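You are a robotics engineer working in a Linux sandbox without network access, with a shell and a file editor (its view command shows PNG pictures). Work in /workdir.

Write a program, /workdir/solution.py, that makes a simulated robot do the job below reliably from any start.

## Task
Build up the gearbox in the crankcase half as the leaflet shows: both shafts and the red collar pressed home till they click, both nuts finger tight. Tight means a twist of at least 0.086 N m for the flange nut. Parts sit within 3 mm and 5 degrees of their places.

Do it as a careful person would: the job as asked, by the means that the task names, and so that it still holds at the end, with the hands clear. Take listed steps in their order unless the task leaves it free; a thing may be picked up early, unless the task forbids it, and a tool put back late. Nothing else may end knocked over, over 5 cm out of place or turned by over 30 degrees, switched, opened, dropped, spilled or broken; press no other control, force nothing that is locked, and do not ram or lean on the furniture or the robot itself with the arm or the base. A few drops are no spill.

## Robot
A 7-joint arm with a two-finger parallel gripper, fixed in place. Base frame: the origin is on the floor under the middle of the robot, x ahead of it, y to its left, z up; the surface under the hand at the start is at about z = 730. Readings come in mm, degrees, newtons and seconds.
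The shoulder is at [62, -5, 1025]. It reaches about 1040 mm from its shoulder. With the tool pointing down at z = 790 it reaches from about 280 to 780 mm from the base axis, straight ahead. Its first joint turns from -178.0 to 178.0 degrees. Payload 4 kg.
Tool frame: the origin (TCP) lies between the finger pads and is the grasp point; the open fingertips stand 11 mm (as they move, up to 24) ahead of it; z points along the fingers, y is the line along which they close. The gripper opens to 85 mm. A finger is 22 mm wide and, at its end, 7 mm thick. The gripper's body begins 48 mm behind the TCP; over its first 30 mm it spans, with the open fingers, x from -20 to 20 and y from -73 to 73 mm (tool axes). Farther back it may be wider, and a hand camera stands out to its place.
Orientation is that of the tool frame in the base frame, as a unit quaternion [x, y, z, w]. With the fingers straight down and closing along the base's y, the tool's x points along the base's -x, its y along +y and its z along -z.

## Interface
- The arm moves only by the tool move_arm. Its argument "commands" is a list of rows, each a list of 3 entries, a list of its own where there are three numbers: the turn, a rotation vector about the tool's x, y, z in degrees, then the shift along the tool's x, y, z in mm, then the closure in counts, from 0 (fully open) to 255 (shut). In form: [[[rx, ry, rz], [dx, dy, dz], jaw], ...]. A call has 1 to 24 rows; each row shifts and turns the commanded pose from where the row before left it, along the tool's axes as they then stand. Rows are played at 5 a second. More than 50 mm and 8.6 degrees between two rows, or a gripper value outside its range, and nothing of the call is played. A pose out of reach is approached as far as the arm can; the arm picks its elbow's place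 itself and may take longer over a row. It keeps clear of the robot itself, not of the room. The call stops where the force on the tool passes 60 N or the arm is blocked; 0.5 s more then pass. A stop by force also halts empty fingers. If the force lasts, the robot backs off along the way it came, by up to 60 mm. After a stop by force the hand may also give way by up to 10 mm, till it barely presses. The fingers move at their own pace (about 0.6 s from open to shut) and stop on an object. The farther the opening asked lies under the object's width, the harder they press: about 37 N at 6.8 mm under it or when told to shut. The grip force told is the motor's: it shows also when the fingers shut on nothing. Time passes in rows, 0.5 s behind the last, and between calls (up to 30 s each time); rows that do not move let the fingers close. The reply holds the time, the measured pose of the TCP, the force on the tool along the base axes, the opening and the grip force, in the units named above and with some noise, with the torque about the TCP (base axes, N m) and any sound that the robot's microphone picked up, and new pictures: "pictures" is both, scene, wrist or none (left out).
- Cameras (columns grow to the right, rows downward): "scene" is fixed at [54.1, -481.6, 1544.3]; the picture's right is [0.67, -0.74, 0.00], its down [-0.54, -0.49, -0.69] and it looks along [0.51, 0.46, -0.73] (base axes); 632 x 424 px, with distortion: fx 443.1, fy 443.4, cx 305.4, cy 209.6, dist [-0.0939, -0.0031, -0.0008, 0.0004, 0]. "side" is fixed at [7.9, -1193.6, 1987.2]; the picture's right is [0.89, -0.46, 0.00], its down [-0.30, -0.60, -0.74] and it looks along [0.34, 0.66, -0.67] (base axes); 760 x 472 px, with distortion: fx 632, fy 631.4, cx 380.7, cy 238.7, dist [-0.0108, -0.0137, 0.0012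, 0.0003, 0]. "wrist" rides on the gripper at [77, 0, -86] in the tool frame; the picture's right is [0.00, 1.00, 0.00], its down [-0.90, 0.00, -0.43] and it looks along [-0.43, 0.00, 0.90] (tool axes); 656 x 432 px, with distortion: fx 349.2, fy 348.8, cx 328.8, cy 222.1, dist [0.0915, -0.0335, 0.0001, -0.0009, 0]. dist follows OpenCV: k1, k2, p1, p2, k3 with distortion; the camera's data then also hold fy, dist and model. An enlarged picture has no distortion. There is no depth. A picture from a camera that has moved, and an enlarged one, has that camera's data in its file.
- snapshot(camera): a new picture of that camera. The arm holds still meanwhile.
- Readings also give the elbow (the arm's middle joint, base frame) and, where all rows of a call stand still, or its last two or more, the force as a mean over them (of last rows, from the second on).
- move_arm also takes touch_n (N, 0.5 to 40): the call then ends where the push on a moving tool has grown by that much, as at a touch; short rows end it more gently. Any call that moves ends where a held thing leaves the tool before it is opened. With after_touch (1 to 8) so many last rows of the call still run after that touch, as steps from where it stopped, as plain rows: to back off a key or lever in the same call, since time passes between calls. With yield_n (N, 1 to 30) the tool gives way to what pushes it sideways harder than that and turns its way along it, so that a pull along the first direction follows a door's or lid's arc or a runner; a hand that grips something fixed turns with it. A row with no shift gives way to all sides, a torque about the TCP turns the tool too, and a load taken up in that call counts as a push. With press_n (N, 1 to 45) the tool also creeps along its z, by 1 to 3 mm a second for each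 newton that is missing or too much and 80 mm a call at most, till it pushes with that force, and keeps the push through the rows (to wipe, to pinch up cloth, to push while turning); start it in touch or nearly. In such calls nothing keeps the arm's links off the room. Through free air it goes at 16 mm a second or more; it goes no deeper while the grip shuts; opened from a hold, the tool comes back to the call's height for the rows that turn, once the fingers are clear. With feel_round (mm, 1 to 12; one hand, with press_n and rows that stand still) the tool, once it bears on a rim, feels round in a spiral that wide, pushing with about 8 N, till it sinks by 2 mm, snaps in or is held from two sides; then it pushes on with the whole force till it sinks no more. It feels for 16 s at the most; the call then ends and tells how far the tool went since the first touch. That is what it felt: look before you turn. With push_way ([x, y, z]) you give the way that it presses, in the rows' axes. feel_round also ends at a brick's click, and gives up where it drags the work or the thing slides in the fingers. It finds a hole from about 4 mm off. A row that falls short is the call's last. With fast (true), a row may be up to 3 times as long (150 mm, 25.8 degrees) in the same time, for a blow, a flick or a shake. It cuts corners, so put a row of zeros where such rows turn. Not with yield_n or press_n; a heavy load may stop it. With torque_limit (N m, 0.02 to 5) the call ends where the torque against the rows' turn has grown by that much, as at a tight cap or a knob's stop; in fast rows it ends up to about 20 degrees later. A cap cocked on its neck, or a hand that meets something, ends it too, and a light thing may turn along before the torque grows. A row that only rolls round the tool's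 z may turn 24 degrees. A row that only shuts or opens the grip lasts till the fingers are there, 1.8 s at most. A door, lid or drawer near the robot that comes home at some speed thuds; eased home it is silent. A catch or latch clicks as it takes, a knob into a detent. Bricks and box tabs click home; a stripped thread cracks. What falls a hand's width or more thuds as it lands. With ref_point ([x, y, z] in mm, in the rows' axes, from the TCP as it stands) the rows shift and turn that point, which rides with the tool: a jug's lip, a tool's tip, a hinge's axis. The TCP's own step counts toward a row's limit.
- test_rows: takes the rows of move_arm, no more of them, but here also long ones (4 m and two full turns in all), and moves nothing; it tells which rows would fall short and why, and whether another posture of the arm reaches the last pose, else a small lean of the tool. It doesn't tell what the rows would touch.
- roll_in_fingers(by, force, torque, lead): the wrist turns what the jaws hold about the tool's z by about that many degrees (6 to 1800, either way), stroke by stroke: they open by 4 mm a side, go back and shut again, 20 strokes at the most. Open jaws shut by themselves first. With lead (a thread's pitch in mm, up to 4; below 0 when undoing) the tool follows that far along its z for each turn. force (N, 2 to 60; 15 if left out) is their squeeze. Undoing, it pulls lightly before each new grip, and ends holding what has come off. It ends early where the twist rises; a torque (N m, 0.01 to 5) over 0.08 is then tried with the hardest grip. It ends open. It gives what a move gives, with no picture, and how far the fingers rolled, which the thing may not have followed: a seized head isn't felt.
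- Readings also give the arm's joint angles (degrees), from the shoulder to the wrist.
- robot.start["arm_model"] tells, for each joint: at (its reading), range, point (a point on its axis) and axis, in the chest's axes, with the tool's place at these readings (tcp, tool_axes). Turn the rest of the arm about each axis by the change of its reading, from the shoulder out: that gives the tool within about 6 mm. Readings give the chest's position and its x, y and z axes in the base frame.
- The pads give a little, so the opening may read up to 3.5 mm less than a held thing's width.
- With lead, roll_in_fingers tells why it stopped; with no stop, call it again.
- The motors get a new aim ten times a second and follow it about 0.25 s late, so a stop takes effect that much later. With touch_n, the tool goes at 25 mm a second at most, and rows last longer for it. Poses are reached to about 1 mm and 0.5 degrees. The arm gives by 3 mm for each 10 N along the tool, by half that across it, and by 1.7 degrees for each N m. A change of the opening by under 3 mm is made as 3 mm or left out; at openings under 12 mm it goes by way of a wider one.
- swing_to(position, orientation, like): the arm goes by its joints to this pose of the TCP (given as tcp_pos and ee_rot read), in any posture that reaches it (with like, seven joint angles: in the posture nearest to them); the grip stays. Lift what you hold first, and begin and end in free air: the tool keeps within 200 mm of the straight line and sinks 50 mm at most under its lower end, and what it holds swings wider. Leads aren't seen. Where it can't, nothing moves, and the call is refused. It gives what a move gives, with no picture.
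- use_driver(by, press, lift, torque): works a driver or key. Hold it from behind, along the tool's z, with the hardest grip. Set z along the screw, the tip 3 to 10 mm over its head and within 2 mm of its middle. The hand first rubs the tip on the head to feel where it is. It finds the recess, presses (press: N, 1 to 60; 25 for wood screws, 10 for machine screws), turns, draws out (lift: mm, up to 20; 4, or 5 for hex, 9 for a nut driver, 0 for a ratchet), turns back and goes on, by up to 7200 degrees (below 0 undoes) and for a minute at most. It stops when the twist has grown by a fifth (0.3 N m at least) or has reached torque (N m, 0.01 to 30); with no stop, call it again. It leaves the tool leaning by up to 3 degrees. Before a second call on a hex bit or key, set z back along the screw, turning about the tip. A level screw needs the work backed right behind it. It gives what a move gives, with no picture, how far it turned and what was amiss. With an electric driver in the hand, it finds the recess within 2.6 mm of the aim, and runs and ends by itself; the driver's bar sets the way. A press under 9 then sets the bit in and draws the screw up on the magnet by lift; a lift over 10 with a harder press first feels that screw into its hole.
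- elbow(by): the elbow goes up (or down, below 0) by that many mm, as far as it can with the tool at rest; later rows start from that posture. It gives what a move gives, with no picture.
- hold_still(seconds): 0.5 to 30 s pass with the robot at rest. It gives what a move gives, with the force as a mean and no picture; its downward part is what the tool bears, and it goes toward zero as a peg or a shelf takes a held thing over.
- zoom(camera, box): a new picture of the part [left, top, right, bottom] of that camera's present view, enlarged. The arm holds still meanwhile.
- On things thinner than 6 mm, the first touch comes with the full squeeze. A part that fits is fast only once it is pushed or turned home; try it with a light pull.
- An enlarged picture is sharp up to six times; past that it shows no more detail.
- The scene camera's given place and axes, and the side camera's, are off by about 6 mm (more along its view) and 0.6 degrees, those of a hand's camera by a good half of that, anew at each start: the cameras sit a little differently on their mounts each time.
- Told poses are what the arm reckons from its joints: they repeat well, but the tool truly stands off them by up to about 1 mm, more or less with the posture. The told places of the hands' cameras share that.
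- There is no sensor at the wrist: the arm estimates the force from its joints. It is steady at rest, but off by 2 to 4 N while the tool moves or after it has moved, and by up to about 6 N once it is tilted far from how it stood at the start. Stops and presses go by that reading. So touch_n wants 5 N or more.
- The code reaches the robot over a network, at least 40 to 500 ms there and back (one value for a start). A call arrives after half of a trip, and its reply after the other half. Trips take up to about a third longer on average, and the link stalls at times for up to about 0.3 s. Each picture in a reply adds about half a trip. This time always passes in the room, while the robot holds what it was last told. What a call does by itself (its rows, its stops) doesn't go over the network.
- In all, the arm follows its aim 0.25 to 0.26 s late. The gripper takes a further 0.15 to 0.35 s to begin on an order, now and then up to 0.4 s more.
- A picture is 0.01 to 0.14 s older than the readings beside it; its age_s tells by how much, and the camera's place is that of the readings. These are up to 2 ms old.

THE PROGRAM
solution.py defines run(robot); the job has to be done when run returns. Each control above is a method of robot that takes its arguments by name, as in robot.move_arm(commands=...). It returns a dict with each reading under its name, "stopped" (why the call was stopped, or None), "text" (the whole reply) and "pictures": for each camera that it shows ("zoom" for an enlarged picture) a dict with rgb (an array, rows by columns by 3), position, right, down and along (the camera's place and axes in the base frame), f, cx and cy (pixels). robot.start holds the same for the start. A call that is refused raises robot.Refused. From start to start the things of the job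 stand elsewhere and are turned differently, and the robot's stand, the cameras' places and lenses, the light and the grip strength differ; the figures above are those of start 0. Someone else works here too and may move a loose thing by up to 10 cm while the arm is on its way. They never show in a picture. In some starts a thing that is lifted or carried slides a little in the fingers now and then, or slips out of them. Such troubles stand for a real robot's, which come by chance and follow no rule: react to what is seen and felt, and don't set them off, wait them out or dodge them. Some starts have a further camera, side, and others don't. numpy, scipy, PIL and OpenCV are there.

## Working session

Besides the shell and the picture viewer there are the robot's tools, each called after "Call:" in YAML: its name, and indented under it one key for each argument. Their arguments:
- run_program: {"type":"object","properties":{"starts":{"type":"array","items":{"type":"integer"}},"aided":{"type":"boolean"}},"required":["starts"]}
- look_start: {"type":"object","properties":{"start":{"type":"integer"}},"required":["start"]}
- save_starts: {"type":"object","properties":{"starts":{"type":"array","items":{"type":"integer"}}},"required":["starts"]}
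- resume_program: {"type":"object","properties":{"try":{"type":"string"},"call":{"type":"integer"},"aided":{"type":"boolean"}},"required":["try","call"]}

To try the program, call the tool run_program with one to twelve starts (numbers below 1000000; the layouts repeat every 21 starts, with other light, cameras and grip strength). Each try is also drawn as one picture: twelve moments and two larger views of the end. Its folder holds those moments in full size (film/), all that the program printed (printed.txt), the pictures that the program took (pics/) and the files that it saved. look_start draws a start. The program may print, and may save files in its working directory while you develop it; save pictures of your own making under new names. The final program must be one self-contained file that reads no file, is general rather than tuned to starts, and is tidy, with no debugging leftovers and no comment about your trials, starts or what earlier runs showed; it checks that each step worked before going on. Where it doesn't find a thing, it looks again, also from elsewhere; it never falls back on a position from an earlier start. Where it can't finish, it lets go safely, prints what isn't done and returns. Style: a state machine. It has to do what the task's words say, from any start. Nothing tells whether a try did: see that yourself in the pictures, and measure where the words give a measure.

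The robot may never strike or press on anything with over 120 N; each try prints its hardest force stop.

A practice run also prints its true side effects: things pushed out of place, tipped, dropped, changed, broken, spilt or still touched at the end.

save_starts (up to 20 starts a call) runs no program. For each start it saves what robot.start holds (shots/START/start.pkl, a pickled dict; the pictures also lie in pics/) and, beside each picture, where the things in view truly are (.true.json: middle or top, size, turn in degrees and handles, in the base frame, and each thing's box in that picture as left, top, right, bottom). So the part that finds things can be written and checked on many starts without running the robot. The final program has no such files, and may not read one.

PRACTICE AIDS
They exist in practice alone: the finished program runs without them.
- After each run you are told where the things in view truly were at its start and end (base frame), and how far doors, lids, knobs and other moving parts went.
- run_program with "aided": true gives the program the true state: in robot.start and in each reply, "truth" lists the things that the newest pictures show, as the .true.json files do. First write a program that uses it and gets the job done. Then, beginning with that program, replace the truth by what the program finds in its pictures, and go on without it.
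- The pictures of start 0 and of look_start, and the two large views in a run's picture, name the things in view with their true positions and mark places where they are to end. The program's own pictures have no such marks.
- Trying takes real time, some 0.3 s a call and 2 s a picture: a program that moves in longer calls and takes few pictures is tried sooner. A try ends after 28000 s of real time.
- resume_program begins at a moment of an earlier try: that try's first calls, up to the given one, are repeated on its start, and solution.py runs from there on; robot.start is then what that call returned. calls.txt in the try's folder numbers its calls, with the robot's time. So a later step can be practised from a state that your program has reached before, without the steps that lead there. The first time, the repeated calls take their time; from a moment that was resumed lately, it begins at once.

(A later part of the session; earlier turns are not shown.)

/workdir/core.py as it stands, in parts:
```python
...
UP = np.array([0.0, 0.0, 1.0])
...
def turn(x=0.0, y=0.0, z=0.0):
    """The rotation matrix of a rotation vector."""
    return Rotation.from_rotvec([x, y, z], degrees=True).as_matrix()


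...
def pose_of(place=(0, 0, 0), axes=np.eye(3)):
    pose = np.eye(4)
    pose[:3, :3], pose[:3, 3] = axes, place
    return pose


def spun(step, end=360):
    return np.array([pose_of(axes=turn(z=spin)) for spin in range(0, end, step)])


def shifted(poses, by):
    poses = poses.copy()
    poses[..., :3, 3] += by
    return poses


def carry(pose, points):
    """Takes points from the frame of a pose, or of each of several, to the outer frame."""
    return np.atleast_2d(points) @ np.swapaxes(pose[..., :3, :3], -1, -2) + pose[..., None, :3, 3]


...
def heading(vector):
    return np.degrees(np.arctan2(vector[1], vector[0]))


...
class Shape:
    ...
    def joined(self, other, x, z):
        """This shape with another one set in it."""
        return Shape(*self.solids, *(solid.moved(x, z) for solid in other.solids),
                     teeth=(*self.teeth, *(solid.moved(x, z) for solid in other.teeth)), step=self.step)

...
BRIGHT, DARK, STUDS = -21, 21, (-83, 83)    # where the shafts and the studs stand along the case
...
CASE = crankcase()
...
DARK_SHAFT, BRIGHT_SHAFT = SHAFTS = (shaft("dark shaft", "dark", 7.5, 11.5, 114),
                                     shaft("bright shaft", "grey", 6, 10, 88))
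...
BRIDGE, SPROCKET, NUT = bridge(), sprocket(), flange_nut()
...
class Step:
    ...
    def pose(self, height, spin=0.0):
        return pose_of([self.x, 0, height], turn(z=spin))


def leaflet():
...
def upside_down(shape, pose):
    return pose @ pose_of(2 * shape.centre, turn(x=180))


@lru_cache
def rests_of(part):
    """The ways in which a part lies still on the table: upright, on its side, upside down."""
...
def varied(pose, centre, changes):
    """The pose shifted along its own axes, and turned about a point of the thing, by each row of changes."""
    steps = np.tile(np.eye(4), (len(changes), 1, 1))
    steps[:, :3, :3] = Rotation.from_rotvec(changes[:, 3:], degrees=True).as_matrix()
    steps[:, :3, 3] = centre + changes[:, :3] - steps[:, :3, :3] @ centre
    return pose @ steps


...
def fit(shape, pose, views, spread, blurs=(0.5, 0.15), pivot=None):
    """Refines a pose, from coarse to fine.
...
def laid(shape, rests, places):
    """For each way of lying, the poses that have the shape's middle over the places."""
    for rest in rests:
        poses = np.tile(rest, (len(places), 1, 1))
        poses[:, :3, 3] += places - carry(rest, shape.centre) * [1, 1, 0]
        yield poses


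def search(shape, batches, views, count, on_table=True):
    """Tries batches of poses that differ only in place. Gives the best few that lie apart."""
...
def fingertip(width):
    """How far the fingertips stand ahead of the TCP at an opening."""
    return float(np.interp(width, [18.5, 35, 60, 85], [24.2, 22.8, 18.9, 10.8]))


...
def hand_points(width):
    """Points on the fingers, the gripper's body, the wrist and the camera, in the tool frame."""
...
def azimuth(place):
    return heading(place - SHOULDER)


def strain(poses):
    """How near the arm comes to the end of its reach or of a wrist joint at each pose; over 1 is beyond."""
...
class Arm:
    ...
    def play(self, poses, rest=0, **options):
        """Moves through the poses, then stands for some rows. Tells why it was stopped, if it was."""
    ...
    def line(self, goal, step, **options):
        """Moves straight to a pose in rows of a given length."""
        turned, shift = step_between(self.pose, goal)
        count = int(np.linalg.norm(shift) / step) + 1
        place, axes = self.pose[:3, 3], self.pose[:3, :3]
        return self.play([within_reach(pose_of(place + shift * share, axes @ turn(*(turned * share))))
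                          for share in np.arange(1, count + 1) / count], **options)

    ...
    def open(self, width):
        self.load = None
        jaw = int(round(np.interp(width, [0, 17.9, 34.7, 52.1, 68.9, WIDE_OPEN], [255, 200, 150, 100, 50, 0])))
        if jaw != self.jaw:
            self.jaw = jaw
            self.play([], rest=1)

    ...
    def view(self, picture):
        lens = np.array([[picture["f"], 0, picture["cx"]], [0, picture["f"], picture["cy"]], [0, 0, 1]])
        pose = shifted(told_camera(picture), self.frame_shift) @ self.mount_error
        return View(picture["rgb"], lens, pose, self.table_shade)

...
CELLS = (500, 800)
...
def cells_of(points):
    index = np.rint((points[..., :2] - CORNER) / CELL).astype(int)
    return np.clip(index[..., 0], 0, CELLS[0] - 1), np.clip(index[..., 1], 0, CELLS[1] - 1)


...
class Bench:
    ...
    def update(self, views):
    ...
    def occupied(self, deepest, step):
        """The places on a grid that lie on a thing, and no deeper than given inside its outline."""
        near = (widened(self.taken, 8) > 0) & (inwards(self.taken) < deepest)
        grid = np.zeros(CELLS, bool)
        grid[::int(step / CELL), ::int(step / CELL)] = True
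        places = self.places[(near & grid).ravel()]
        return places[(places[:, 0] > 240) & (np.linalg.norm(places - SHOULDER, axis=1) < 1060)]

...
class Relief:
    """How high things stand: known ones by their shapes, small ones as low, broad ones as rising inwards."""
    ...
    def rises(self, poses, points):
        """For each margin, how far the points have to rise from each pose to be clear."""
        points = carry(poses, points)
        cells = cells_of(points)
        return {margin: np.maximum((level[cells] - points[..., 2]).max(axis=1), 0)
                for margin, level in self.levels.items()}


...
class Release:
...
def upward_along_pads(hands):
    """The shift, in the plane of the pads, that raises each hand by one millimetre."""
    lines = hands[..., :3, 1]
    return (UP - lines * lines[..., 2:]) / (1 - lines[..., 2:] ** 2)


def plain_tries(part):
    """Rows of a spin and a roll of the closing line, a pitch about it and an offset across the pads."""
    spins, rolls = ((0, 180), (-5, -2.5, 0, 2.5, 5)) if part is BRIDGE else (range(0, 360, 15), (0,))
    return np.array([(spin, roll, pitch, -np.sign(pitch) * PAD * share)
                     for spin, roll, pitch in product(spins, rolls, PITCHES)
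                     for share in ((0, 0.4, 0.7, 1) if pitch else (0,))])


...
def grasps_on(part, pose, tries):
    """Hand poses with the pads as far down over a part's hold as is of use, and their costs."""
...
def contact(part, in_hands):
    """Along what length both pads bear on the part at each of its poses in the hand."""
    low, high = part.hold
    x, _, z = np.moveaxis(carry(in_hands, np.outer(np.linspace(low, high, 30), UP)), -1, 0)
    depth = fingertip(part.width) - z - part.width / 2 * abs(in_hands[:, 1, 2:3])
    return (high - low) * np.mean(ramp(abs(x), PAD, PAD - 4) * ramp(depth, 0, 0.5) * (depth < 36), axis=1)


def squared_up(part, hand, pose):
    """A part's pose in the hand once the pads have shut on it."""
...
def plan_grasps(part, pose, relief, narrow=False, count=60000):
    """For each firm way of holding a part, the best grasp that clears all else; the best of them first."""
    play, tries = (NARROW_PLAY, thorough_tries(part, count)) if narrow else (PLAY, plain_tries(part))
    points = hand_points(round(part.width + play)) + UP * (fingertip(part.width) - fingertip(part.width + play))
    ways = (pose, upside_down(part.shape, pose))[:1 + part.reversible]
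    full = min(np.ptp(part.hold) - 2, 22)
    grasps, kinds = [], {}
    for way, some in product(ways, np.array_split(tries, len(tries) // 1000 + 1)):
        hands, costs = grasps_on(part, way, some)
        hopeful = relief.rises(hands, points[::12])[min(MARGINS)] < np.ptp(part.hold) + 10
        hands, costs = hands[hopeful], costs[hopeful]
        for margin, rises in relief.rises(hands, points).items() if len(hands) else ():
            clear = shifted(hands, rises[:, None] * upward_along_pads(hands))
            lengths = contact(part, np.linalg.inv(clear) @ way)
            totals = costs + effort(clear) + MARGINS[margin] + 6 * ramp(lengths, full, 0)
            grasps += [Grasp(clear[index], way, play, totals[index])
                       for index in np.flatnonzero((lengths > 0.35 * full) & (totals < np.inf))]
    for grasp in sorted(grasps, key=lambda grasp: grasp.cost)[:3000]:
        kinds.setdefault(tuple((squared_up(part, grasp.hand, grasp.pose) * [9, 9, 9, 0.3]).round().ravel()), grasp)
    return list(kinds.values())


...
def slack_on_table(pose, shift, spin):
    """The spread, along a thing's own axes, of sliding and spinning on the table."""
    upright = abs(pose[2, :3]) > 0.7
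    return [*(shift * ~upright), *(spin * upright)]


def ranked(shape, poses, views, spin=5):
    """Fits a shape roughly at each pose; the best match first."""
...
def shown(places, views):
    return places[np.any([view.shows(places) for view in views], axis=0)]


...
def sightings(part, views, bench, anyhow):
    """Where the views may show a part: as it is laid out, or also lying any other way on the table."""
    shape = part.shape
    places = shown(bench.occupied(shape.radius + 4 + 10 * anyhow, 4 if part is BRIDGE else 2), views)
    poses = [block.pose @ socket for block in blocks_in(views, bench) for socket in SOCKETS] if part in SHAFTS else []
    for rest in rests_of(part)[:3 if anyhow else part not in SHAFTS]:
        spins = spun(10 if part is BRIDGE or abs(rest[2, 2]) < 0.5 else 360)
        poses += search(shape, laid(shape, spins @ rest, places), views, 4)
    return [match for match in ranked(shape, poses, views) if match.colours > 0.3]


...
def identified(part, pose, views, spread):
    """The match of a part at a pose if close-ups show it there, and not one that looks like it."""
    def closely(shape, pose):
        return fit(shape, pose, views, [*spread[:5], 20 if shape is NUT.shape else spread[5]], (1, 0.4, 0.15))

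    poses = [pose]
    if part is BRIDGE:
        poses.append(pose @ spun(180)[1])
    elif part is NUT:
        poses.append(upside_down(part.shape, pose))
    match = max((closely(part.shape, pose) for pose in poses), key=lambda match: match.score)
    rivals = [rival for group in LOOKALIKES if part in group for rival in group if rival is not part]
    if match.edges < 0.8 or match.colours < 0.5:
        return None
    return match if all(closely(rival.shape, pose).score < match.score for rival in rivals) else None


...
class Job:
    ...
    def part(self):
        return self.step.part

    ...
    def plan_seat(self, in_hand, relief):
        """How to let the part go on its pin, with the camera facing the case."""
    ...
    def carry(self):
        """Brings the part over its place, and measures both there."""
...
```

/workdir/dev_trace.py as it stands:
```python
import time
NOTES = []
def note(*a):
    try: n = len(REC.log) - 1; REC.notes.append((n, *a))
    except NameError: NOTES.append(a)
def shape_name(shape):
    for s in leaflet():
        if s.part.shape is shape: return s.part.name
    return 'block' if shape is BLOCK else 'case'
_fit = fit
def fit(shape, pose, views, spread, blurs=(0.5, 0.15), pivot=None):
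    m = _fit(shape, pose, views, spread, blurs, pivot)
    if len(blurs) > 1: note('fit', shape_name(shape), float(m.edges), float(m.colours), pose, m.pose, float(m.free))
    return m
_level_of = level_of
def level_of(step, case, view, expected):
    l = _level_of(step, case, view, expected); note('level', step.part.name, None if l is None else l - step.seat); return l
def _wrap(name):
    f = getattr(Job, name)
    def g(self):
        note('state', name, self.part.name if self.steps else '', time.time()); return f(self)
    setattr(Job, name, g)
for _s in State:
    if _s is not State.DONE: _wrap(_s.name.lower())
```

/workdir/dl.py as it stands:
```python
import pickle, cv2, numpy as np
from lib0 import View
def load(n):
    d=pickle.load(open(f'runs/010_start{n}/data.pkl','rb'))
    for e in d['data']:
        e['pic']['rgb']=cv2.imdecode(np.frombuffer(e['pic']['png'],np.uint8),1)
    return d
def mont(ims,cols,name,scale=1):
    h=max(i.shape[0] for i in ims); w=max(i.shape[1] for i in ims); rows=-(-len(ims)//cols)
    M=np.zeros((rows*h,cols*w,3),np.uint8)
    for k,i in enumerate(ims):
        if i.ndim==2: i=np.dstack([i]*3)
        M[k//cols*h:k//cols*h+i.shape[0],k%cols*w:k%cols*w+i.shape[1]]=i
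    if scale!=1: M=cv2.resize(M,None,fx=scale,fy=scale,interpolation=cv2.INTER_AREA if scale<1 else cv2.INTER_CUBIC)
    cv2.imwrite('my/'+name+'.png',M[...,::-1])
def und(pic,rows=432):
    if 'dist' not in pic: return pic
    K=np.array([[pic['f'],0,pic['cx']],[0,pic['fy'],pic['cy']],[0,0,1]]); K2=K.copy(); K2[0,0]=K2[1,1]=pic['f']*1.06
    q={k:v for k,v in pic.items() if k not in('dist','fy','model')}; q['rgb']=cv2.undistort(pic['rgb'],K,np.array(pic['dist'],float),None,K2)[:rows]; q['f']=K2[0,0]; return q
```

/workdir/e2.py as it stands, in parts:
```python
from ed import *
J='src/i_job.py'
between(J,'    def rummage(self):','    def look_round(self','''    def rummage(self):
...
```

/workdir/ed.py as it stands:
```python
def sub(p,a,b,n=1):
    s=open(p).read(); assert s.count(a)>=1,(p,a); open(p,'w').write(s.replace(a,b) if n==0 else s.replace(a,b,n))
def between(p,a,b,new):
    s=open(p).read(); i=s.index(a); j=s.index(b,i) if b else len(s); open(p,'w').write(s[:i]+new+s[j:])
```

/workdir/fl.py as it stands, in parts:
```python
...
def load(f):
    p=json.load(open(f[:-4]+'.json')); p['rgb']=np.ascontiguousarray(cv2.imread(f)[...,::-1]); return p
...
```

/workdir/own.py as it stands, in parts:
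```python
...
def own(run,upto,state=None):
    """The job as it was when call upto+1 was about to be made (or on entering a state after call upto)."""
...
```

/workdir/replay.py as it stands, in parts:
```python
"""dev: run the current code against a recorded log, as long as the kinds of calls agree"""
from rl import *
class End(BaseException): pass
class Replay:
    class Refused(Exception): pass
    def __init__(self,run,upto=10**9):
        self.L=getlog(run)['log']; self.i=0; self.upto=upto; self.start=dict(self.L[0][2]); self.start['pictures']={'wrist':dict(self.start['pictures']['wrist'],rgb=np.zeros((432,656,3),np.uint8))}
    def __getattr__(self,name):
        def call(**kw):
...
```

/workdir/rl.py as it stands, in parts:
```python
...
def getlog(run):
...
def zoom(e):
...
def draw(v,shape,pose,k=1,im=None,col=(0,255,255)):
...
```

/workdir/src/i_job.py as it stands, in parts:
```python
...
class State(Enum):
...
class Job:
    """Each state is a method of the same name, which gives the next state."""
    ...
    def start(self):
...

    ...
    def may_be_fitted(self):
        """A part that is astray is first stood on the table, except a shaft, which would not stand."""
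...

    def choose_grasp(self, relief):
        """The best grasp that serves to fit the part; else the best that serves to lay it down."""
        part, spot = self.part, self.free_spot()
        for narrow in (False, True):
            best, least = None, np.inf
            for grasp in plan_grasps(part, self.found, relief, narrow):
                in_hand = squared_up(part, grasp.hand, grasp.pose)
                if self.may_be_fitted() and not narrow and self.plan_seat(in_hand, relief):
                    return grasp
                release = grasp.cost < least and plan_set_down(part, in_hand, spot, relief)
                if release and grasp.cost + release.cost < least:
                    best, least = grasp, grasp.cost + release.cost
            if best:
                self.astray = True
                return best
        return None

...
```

```bash
cd /workdir && ulimit -v 3000000 && cat > t67.py <<'E'
from rl import *
from own import own
import core
def ang(q): a=q[:3,2]; return np.degrees(np.arctan2(a[0],-a[2]))
j=own('027_start60',125,'pick'); print('found',j.found[:3,3],j.found[:3,2],'az',azimuth(j.found[:3,3]),[p[:3,3] for s,p in j.around])
relief=j.relief(j.around,without=True); part=j.part
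G=plan_grasps(j.part,j.found,relief); print(len(G))
for g in G:
    q=squared_up(j.part,g.hand,g.pose)
    if abs(ang(q))<62: print('%.1f ang %.1f'%(g.cost,ang(q)),g.hand[:3,2],'strain %.2f'%strain(g.hand[None])[0],carry(q,UP*88)[0],bool(j.plan_seat(q,relief)))
hands,costs=grasps_on(part,j.found,plain_tries(part))
pts=hand_points(21)+UP*(fingertip(12)-fingertip(21))
R=relief.rises(hands,pts)
for k,h in enumerate(hands):
    q=squared_up(part,h,j.found)
    if abs(ang(q))<58 and abs(h[2,1])<0.05:
        clear=shifted(h,R[2][k]*upward_along_pads(h))
        P=carry(h,pts); w=np.argmax(relief.levels[2][cells_of(P)]-P[:,2])
        print('ang %.0f'%ang(q),'cost %.1f'%costs[k],'strain %.2f'%strain(clear[None])[0],'rise %.1f %.1f'%(R[10][k],R[2][k]),'contact %.1f'%contact(part,(np.linalg.inv(clear)@j.found)[None])[0],pts[w],P[w],bool(j.plan_seat(squared_up(part,clear,j.found),relief)))
E
time python3 t67.py
```

```text
found [642.68 229.05 740.92] [-0.81  0.58 -0.06] az 21.459890969117073 [array([672.39, 431.56, 730.  ])]
65
11.3 ang -57.2 [ 0.48 -0.34 -0.81] strain 0.83 [-20.5   0.   11.8] False
11.3 ang -57.2 [ 0.48 -0.34 -0.81] strain 0.83 [-18.34   0.    13.37] False
11.4 ang -57.2 [ 0.48 -0.34 -0.81] strain 0.84 [-16.18   0.    14.94] False
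11.4 ang 61.2 [ 0.43 -0.31 -0.85] strain 0.50 [21.34 -0.   12.49] False
11.5 ang 61.2 [ 0.43 -0.31 -0.85] strain 0.50 [18.97 -0.   13.98] False
11.5 ang 61.2 [ 0.43 -0.31 -0.85] strain 0.50 [16.6  -0.   15.46] False
11.5 ang 61.2 [ 0.43 -0.31 -0.85] strain 0.50 [13.43 -0.   17.44] False
ang 48 cost 6.5 strain 0.65 rise 1.5 1.5 contact 6.4 [11.  10.5 24.2] [583.03 284.35 729.96] True
ang 48 cost 6.6 strain 0.65 rise 1.5 1.5 contact 6.7 [11.  10.5 24.2] [585.56 282.55 729.96] True
ang 48 cost 6.6 strain 0.65 rise 1.5 1.5 contact 7.1 [11.  10.5 24.2] [587.46 281.2  729.96] True
ang 48 cost 6.7 strain 0.65 rise 1.5 1.5 contact 7.3 [11.  10.5 24.2] [589.37 279.84 729.96] True
ang 41 cost 6.2 strain 0.70 rise 6.3 6.3 contact 0.0 [ 99.   -16.   -80.79] [456.91 341.51 725.25] True
ang 41 cost 6.3 strain 0.70 rise 6.3 6.3 contact 0.0 [ 99.   -16.   -80.79] [459.12 339.94 725.25] True
ang 41 cost 6.4 strain 0.70 rise 6.3 6.3 contact 0.0 [ 99.   -16.   -80.79] [460.77 338.76 725.25] True
ang 41 cost 6.4 strain 0.70 rise 6.3 6.3 contact 0.0 [ 99.   -16.   -80.79] [462.43 337.58 725.25] True
ang 35 cost 6.2 strain 0.72 rise 20.5 20.5 contact 0.0 [ 99.   -16.   -80.79] [458.69 340.24 710.96] True
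ang 35 cost 6.3 strain 0.73 rise 20.5 20.5 contact 0.0 [ 99.   -16.   -80.79] [460.59 338.89 710.96] True
ang 35 cost 6.4 strain 0.73 rise 20.5 20.5 contact 0.0 [ 99.   -16.   -80.79] [462.02 337.87 710.96] True
ang 35 cost 6.4 strain 0.73 rise 20.5 20.5 contact 0.0 [ 99.   -16.   -80.79] [463.44 336.86 710.96] True
ang -57 cost 6.7 strain 0.84 rise 1.5 1.5 contact 7.5 [-11.   10.5  24.2] [569.94 267.89 729.96] False
ang -57 cost 6.8 strain 0.84 rise 1.5 1.5 contact 7.8 [-11.   10.5  24.2] [572.85 265.82 729.96] False
ang -57 cost 6.8 strain 0.83 rise 1.5 1.5 contact 8.2 [-11.   10.5  24.2] [575.02 264.28 729.96] False
ang -57 cost 6.9 strain 0.83 rise 1.5 1.5 contact 8.4 [-11.   10.5  24.2] [577.2  262.73 729.96] False
ang -48 cost 6.0 strain 0.92 rise 1.5 1.5 contact 6.4 [-11.   10.5  24.2] [570.86 267.24 729.96] True
ang -48 cost 6.1 strain 0.92 rise 1.5 1.5 contact 6.7 [-11.   10.5  24.2] [573.39 265.43 729.96] True
ang -48 cost 6.1 strain 0.92 rise 1.5 1.5 contact 7.1 [-11.   10.5  24.2] [575.3  264.08 729.96] True
ang -48 cost 6.2 strain 0.92 rise 1.5 1.5 contact 7.3 [-11.   10.5  24.2] [577.2  262.73 729.96] True
ang -41 cost 5.7 strain 0.97 rise 1.5 1.5 contact 6.3 [-11.   10.5  24.2] [571.68 266.65 729.96] True
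ang -41 cost 5.8 strain 0.97 rise 1.5 1.5 contact 6.7 [-11.   10.5  24.2] [573.89 265.08 729.96] True
ang -41 cost 5.9 strain 0.96 rise 1.5 1.5 contact 7.0 [-11.   10.5  24.2] [575.54 263.91 729.96] True
ang -41 cost 5.9 strain 0.96 rise 1.5 1.5 contact 7.2 [-11.   10.5  24.2] [577.2  262.73 729.96] True
ang -35 cost 5.7 strain 1.00 rise 1.5 1.5 contact 6.3 [-11.   10.5  24.2] [572.45 266.11 729.96] True
ang -35 cost 5.8 strain 1.00 rise 1.5 1.5 contact 6.8 [-11.   10.5  24.2] [574.35 264.76 729.96] True
ang -35 cost 5.9 strain 1.00 rise 1.5 1.5 contact 6.8 [-11.   10.5  24.2] [575.77 263.74 729.96] True
ang -35 cost 5.9 strain 1.00 rise 1.5 1.5 contact 7.2 [-11.   10.5  24.2] [577.2  262.73 729.96] True
real	0m0.882s
user	0m0.862s
sys	0m0.216s
```

```bash
cd /workdir && ulimit -v 3000000 && cat > t68.py <<'E'
from rl import *
from own import own
import core
d=getlog('027_start60'); L=d['log']
j=own('027_start60',125,'pick'); ims=[]
for i in (121,122,125,144,145,148):
    v=j.arm.view(zoom(L[i])); n=[n for n in d['notes'] if n[0]==i and n[1]=='fit'][0]
    im=draw(v,j.part.shape,n[6]); im=draw(v,j.part.shape,n[5],im=im,col=(255,0,0)); cv2.putText(im,str(i),(5,25),0,0.9,(255,255,0),2); ims.append(im)
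mont(ims,3,'a',0.66)
for i in (120,143,166):
    v=j.arm.view(zoom(L[i])); j.bench.update([v]); shape=j.part.shape
    places=shown(j.bench.occupied(shape.radius+14,2),[v]); rest=rests_of(j.part)[1]
    for p in search(shape,laid(shape,spun(10)@rest,places),[v],4): 
        m=ranked(shape,[p],[v])[0]; print(i,carry(p,shape.centre)[0],heading(p[:3,2]),'%.2f %.2f %.2f'%(m.edges,m.colours,m.free))
print(carry(j.found,j.part.shape.centre),heading(j.found[:3,2]))
E
time python3 t68.py
```

```text
120 [566.   378.   738.43] 170.0 0.91 0.88 0.93
120 [608.   254.   738.43] -40.00000000000002 0.67 0.97 0.99
120 [568.   392.   738.43] 180.0 0.62 0.95 0.78
120 [582.   380.   738.43] 180.0 0.91 0.77 0.62
143 [570.   378.   738.43] 0.0 0.82 0.87 0.94
143 [568.   422.   738.43] 0.0 0.75 0.84 0.82
143 [618.   274.   738.43] 150.0 0.91 0.99 0.99
143 [568.   392.   738.43] 180.0 0.67 0.97 0.81
166 [570.   378.   738.43] 0.0 0.80 0.82 0.94
166 [614.   280.   738.43] 150.0 0.90 0.99 1.00
166 [568.   422.   738.43] 0.0 0.73 0.84 0.83
166 [572.   388.   738.43] 10.0 0.58 0.92 0.94
[[606.88 254.51 738.43]] 144.58694520565973
real	0m2.239s
user	0m3.357s
sys	0m0.311s
```

View /workdir/my/a.png

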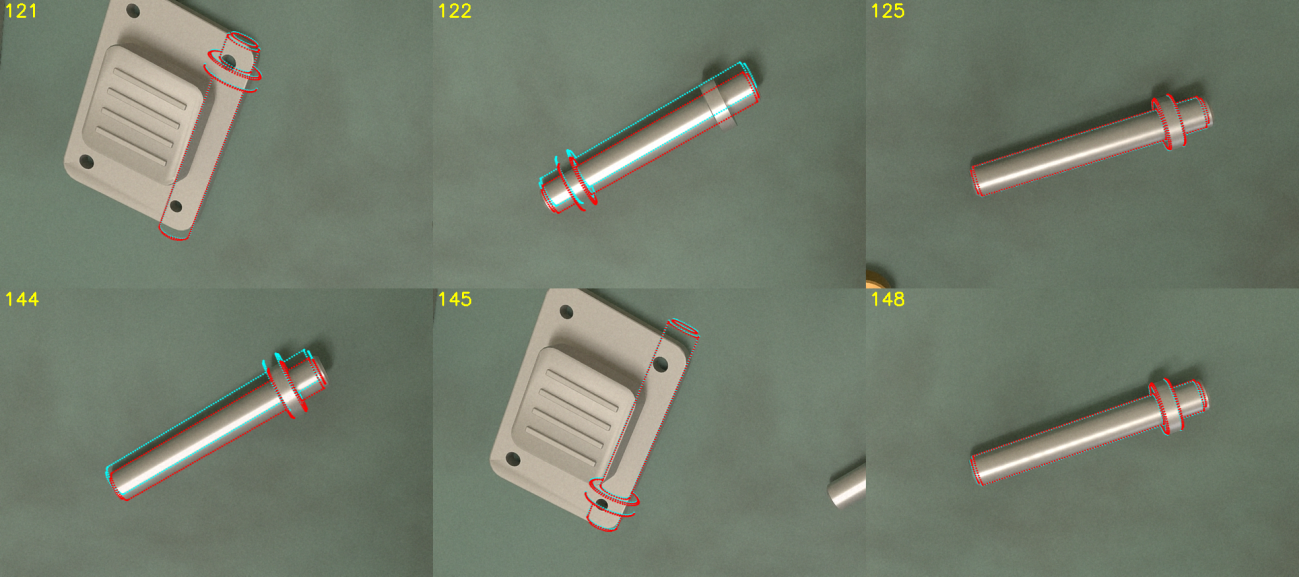

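```bash
cd /workdir && ulimit -v 3000000 && cat > e3.py <<'E'
from ed import *
H='src/h_find.py'
between(H,'    def closely(shape, pose):','    rivals = [','''    def closely(shape, pose):
        slack = [*spread[:5], 20 if shape is NUT.shape else spread[5]]
        courses = [(1, 0.4, 0.15), (0.4, 0.15)][:1 + shape.slender]     # blurred, a shaft's shine passes for its edge
        return max((fit(shape, pose, views, slack, blurs) for blurs in courses), key=lambda match: match.score)

    poses = [pose]
    if part is BRIDGE:
        poses.append(pose @ spun(180)[1])
    elif not part.reversible:
        poses.append(upside_down(part.shape, pose))
    match = max((closely(part.shape, pose) for pose in poses), key=lambda match: match.score)
''')
sub(H,'''        poses += search(shape, laid(shape, spins @ rest, places), views, 4)
''','''        found = search(shape, laid(shape, spins @ rest, places), views, 4)
        poses += found + [end_for_end(shape, pose) for pose in found if part in SHAFTS and abs(rest[2, 2]) < 0.5]
''')
sub('src/c_parts.py','''@lru_cache
def rests_of''','''def end_for_end(shape, pose):
    """The pose of a lying shape turned half round the vertical through its middle."""
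    middle = carry(pose, shape.centre)[0]
    return pose_of(middle * [2, 2, 0], turn(z=180)) @ pose


@lru_cache
def rests_of''')
sub('src/g_plan.py','(lengths > 0.35 * full)','(lengths > min(0.35 * full, 6))')
E
python3 e3.py && python3 mk.py && awk 'length>120' core.py | wc -l; cat > t69.py <<'E'
from rl import *
from own import own
import core
d=getlog('027_start60'); L=d['log']
j=own('027_start60',125,'pick')
for i in (120,143,166):
    v=j.arm.view(zoom(L[i])); j.bench.update([v])
    for m in sightings(j.part,[v],j.bench,True)[:3]: print(i,carry(m.pose,j.part.shape.centre)[0],round(heading(m.pose[:3,2])),'%.2f %.2f %.2f'%(m.edges,m.colours,m.free))
for i in (121,122,125,144,145,148):
    v=j.arm.view(zoom(L[i])); n=[n for n in d['notes'] if n[0]==i and n[1]=='fit'][0]
    m=identified(j.part,n[5],[v],slack_on_table(n[5],2,2)); print(i,m and (carry(m.pose,j.part.shape.centre)[0],m.pose[:3,2],'%.2f %.2f %.2f'%(m.edges,m.colours,m.free)))
# seats over layouts
import os
for s in range(21):
    f=glob.glob(f'shots/{s}/**/*.true.json',recursive=True)
    T=[t for g in f for t in (lambda x: x if isinstance(x,list) else x.get('things',x))(json.load(open(g))) if 'crankcase' in t['name']][0]
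    if s==0: print(T)
    case=pose_of([*T['middle'][:2],730],turn(z=T['turn']))
    j.case=case; j.bench.taken=np.zeros(CELLS,bool); out=''
    for k in (0,1):
        j.steps=leaflet()[k:]; j.built=CASE if k==0 else CASE.joined(DARK_SHAFT.shape,DARK,16)
        relief=Relief(j.bench.taken,[(j.built,case)]); out+=' | '
        for a in (-62,-57,-52,-48,-41,-35,35,41,48,52,57,62):
            axes=turn(y=-a)@np.diag([1.,-1,-1]); top=np.array([np.sign(a)*16,0,13.5])
            q=pose_of(top-axes[:,2]*j.part.shape.height,axes)
            out+='%s '%(a if j.plan_seat(q,relief) else '.')
    print(s,case[:2,3],round(T['turn']),out)
E
time python3 t69.py
```

```text
0
120 [606.86 254.53 738.36] 145 0.90 0.99 0.99
120 [566.24 379.33 738.43] 175 0.91 0.88 0.93
120 [564.33 379.41 738.54] -3 0.97 0.90 0.81
143 [615.98 274.23 738.32] 146 0.91 0.99 0.99
143 [571.68 378.93 738.33] -3 0.82 0.87 0.94
143 [617.11 273.48 738.46] -35 0.67 0.97 0.98
166 [613.4  279.07 738.42] 147 0.90 0.99 1.00
166 [614.26 278.47 738.37] -34 0.66 0.97 1.00
166 [570.89 378.93 738.48] 175 0.86 0.91 0.82
121 None
122 (array([606.56, 254.81, 738.52]), array([-0.8 ,  0.59,  0.06]), '0.92 0.98 1.00')
125 (array([606.88, 254.51, 738.43]), array([-0.81,  0.58, -0.06]), '1.13 0.90 1.00')
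144 (array([615.76, 274.27, 738.31]), array([-0.83,  0.56, -0.06]), '0.90 0.98 1.00')
145 None
148 (array([615.98, 274.02, 738.38]), array([-0.83,  0.56, -0.06]), '1.09 0.87 1.00')
{'name': 'crankcase half', 'centre': [620.0, 0.0, 787.0], 'size': [216.0, 135.0, 114.0], 'yaw': -90.0, 'tilt': 0, 'foot_top_z': [730.0, 844.0], 'box': [64, 230, 250, 324]}Traceback (most recent call last):
  File "/workdir/t69.py", line 18, in <module>
    case=pose_of([*T['middle'][:2],730],turn(z=T['turn']))
                   ~^^^^^^^^^^
KeyError: 'middle'

real	0m4.538s
user	0m8.218s
sys	0m0.209s
```

```bash
cd /workdir && ulimit -v 3000000 && sed -i "s/T\['middle'\]/T['centre']/; s/T\['turn'\]/T['yaw']/g" t69.py && time python3 t69.py | tail -21
```

```text
{'name': 'crankcase half', 'centre': [620.0, 0.0, 787.0], 'size': [216.0, 135.0, 114.0], 'yaw': -90.0, 'tilt': 0, 'foot_top_z': [730.0, 844.0], 'box': [64, 230, 250, 324]}
0 [620.   0.] -90  | -62 -57 -52 -48 -41 -35 35 41 48 52 57 62  | . -57 -52 -48 -41 -35 35 41 48 52 57 . 
1 [674.  -3.] -69  | -62 -57 -52 -48 -41 -35 35 41 48 52 57 62  | -62 -57 -52 -48 -41 -35 35 41 48 52 57 62 
2 [618. -23.] -91  | -62 -57 -52 -48 -41 -35 35 41 48 52 57 62  | -62 -57 -52 -48 -41 -35 35 41 48 52 57 62 
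3 [619.  13.] -90  | -62 -57 -52 -48 -41 -35 35 41 48 52 57 62  | -62 -57 -52 -48 -41 -35 35 41 48 52 57 62 
4 [621. -15.] -89  | -62 -57 -52 -48 -41 -35 35 41 48 52 57 62  | . . -52 -48 -41 -35 35 41 48 52 . . 
5 [644.  31.] -89  | -62 -57 -52 -48 -41 -35 35 41 48 52 57 62  | -62 -57 -52 -48 -41 -35 35 41 48 52 57 62 
6 [605.   1.] -91  | -62 -57 -52 -48 -41 -35 35 41 48 52 57 62  | . . -52 -48 -41 -35 35 41 48 52 . . 
7 [624. 128.] -180  | -62 -57 -52 -48 -41 -35 35 41 48 52 57 62  | -62 -57 -52 -48 -41 -35 35 41 48 52 57 62 
8 [620. 100.] -90  | -62 -57 -52 -48 -41 -35 35 41 48 52 57 62  | . -57 -52 -48 -41 -35 35 41 48 52 57 . 
9 [ 593. -144.] -84  | -62 -57 -52 -48 -41 -35 35 41 48 52 57 62  | . -57 -52 -48 -41 -35 35 41 48 52 57 . 
10 [638.   8.] -91  | -62 -57 -52 -48 -41 -35 35 41 48 52 57 62  | . . . -48 -41 -35 35 41 48 . . . 
11 [620.  27.] -88  | -62 -57 -52 -48 -41 -35 35 41 48 52 57 62  | . . -52 -48 -41 -35 35 41 48 52 . . 
12 [597. -66.] -180  | -62 -57 -52 -48 -41 -35 35 41 48 52 57 62  | -62 -57 -52 -48 -41 -35 35 41 48 52 57 62 
13 [ 623. -127.] -97  | -62 -57 -52 -48 -41 -35 35 41 48 52 57 62  | -62 -57 -52 -48 -41 -35 35 41 48 52 57 62 
14 [617.  48.] -92  | -62 -57 -52 -48 -41 -35 35 41 48 52 57 62  | . -57 -52 -48 -41 -35 35 41 48 52 57 . 
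15 [601.  15.] -85  | -62 -57 -52 -48 -41 -35 35 41 48 52 57 62  | . -57 -52 -48 -41 -35 35 41 48 52 57 . 
16 [587. -33.] -88  | -62 -57 -52 -48 -41 -35 35 41 48 52 57 62  | -62 -57 -52 -48 -41 -35 35 41 48 52 57 62 
17 [648. -24.] -86  | -62 -57 -52 -48 -41 -35 35 41 48 52 57 62  | . -57 -52 -48 -41 -35 35 41 48 52 57 . 
18 [608. -68.] -94  | -62 -57 -52 -48 -41 -35 35 41 48 52 57 62  | . -57 -52 -48 -41 -35 35 41 48 52 57 . 
19 [572. 120.] -176  | -62 -57 -52 -48 -41 -35 35 41 48 52 57 62  | -62 -57 -52 -48 -41 -35 35 41 48 52 57 62 Traceback (most recent call last):
  File "/workdir/t69.py", line 16, in <module>
    T=[t for g in f for t in (lambda x: x if isinstance(x,list) else x.get('things',x))(json.load(open(g))) if 'crankcase' in t['name']][0]
      ~~~~~~~~~~~~~~~~~~~~~~~~~~~~~~~~~~~~~~~~~~~~~~~~~~~~~~~~~~~~~~~~~~~~~~~~~~~~~~~~~~~~~~~~~~~~~~~~~~~~~~~~~~~~~~~~~~~~~~~~~~~~~~~~~~^^^
IndexError: list index out of range

real	0m6.503s
user	0m10.370s
sys	0m0.241s
```

```bash
cd /workdir && ulimit -v 3000000 && cat > e4.py <<'E'
from ed import *
J='src/i_job.py'
sub(J,'''    def choose_grasp(self, relief):''','''    def serves_to_fit(self, in_hand, relief):
        """Whether the part can be fitted in a hold; in a makeshift one even if it swings a little."""
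        swings = np.outer((-4, 4) if self.astray else 0, [0, 0, 0, 0, 1, 0])
        return self.may_be_fitted() and all(self.plan_seat(pose, relief)
                                            for pose in varied(in_hand, UP * np.mean(self.part.hold), swings))

    def choose_grasp(self, relief):''')
sub(J,'if self.may_be_fitted() and not narrow and self.plan_seat(in_hand, relief):','if not narrow and self.serves_to_fit(in_hand, relief):')
E
python3 e4.py && cat > dev_block.py <<'E'
_carry, _start = Job.carry, Job.start
def start_with_mode(self):
    self.dice = np.random.default_rng(int(abs(self.robot.start['pictures']['wrist']['f']) * 1000) + DROP_SEED)
    self.steps = self.steps[:2]
    return _start(self)
def carry_with_drops(self):
    arm = self.arm
    if self.visits[State.CARRY] == 1:
        arm.line(shifted(arm.pose, UP * 16), 4)
        arm.line(shifted(arm.pose, [*self.dice.normal(0, 10, 2), self.dice.uniform(0, 70)]) @ pose_of(axes=turn(*self.dice.normal(0, 4, 2))), 20)
        note('DROP', self.part.name)
        arm.open(self.part.width + 15)
        arm.play([], rest=8)
        raise Slipped
    return _carry(self)
Job.carry, Job.start = carry_with_drops, start_with_mode
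MOST_VISITS = 9
DROP_SEED = 1
E
python3 mk.py dev_block.py dev_trace.py dev_log.py && python3 t67.py | head -30 && cat > t70.py <<'E'
from rl import *
from own import own
j=own('027_start60',125,'pick'); g=j.choose_grasp(j.relief(j.around,without=True)); q=squared_up(j.part,g.hand,g.pose); print(g.cost,q[:3,2])
j.astray=False;  print(j.serves_to_fit(q,j.relief()))
E
python3 t70.py
```

```text
found [642.68 229.05 740.92] [-0.81  0.58 -0.06] az 21.459890969117073 [array([672.39, 431.56, 730.  ])]
82
10.8 ang 48.2 [ 0.58 -0.41 -0.71] strain 0.65 [16.79 -0.   12.12] True
10.9 ang 48.2 [ 0.58 -0.41 -0.71] strain 0.65 [18.44 -0.   10.47] True
10.9 ang 48.2 [ 0.58 -0.41 -0.71] strain 0.65 [15.14 -0.   13.77] True
10.9 ang 48.2 [ 0.58 -0.41 -0.71] strain 0.65 [12.94 -0.   15.97] True
11.3 ang -57.2 [ 0.48 -0.34 -0.81] strain 0.83 [-20.5   0.   11.8] False
11.3 ang -57.2 [ 0.48 -0.34 -0.81] strain 0.83 [-18.34   0.    13.37] False
11.4 ang -57.2 [ 0.48 -0.34 -0.81] strain 0.84 [-16.18   0.    14.94] False
11.4 ang 61.2 [ 0.43 -0.31 -0.85] strain 0.50 [21.34 -0.   12.49] False
11.4 ang -57.2 [ 0.48 -0.34 -0.81] strain 0.84 [-13.3    0.    17.03] False
11.5 ang 61.2 [ 0.43 -0.31 -0.85] strain 0.50 [18.97 -0.   13.98] False
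11.5 ang 61.2 [ 0.43 -0.31 -0.85] strain 0.50 [16.6  -0.   15.46] False
11.5 ang 61.2 [ 0.43 -0.31 -0.85] strain 0.50 [13.43 -0.   17.44] False
12.2 ang -48.2 [ 0.58 -0.41 -0.71] strain 0.92 [-16.79   0.    12.12] True
12.2 ang -48.2 [ 0.58 -0.41 -0.71] strain 0.92 [-18.44   0.    10.47] True
12.2 ang -48.2 [ 0.58 -0.41 -0.71] strain 0.92 [-15.14   0.    13.77] True
12.2 ang -48.2 [ 0.58 -0.41 -0.71] strain 0.92 [-12.94   0.    15.97] True
12.7 ang -41.2 [ 0.64 -0.46 -0.62] strain 0.96 [-15.46   0.    11.26] True
12.7 ang -41.2 [ 0.64 -0.46 -0.62] strain 0.97 [-14.21   0.    12.86] True
12.7 ang -41.2 [ 0.64 -0.46 -0.62] strain 0.96 [-16.72   0.     9.66] True
12.7 ang -41.2 [ 0.64 -0.46 -0.62] strain 0.97 [-12.55   0.    15.  ] True
13.2 ang -35.2 [ 0.69 -0.49 -0.53] strain 1.00 [-13.31   0.    12.11] True
13.2 ang -35.2 [ 0.69 -0.49 -0.53] strain 1.00 [-15.16   0.     9.14] True
13.2 ang -35.2 [ 0.69 -0.49 -0.53] strain 1.00 [-12.08   0.    14.09] True
ang 48 cost 6.5 strain 0.65 rise 1.5 1.5 contact 6.4 [11.  10.5 24.2] [583.03 284.35 729.96] True
ang 48 cost 6.6 strain 0.65 rise 1.5 1.5 contact 6.7 [11.  10.5 24.2] [585.56 282.55 729.96] True
ang 48 cost 6.6 strain 0.65 rise 1.5 1.5 contact 7.1 [11.  10.5 24.2] [587.46 281.2  729.96] True
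ang 48 cost 6.7 strain 0.65 rise 1.5 1.5 contact 7.3 [11.  10.5 24.2] [589.37 279.84 729.96] True
ang 41 cost 6.2 strain 0.70 rise 6.3 6.3 contact 0.0 [ 99.   -16.   -80.79] [456.91 341.51 725.25] True
10.886852195047787 [ 0.75 -0.   -0.67]
True
```

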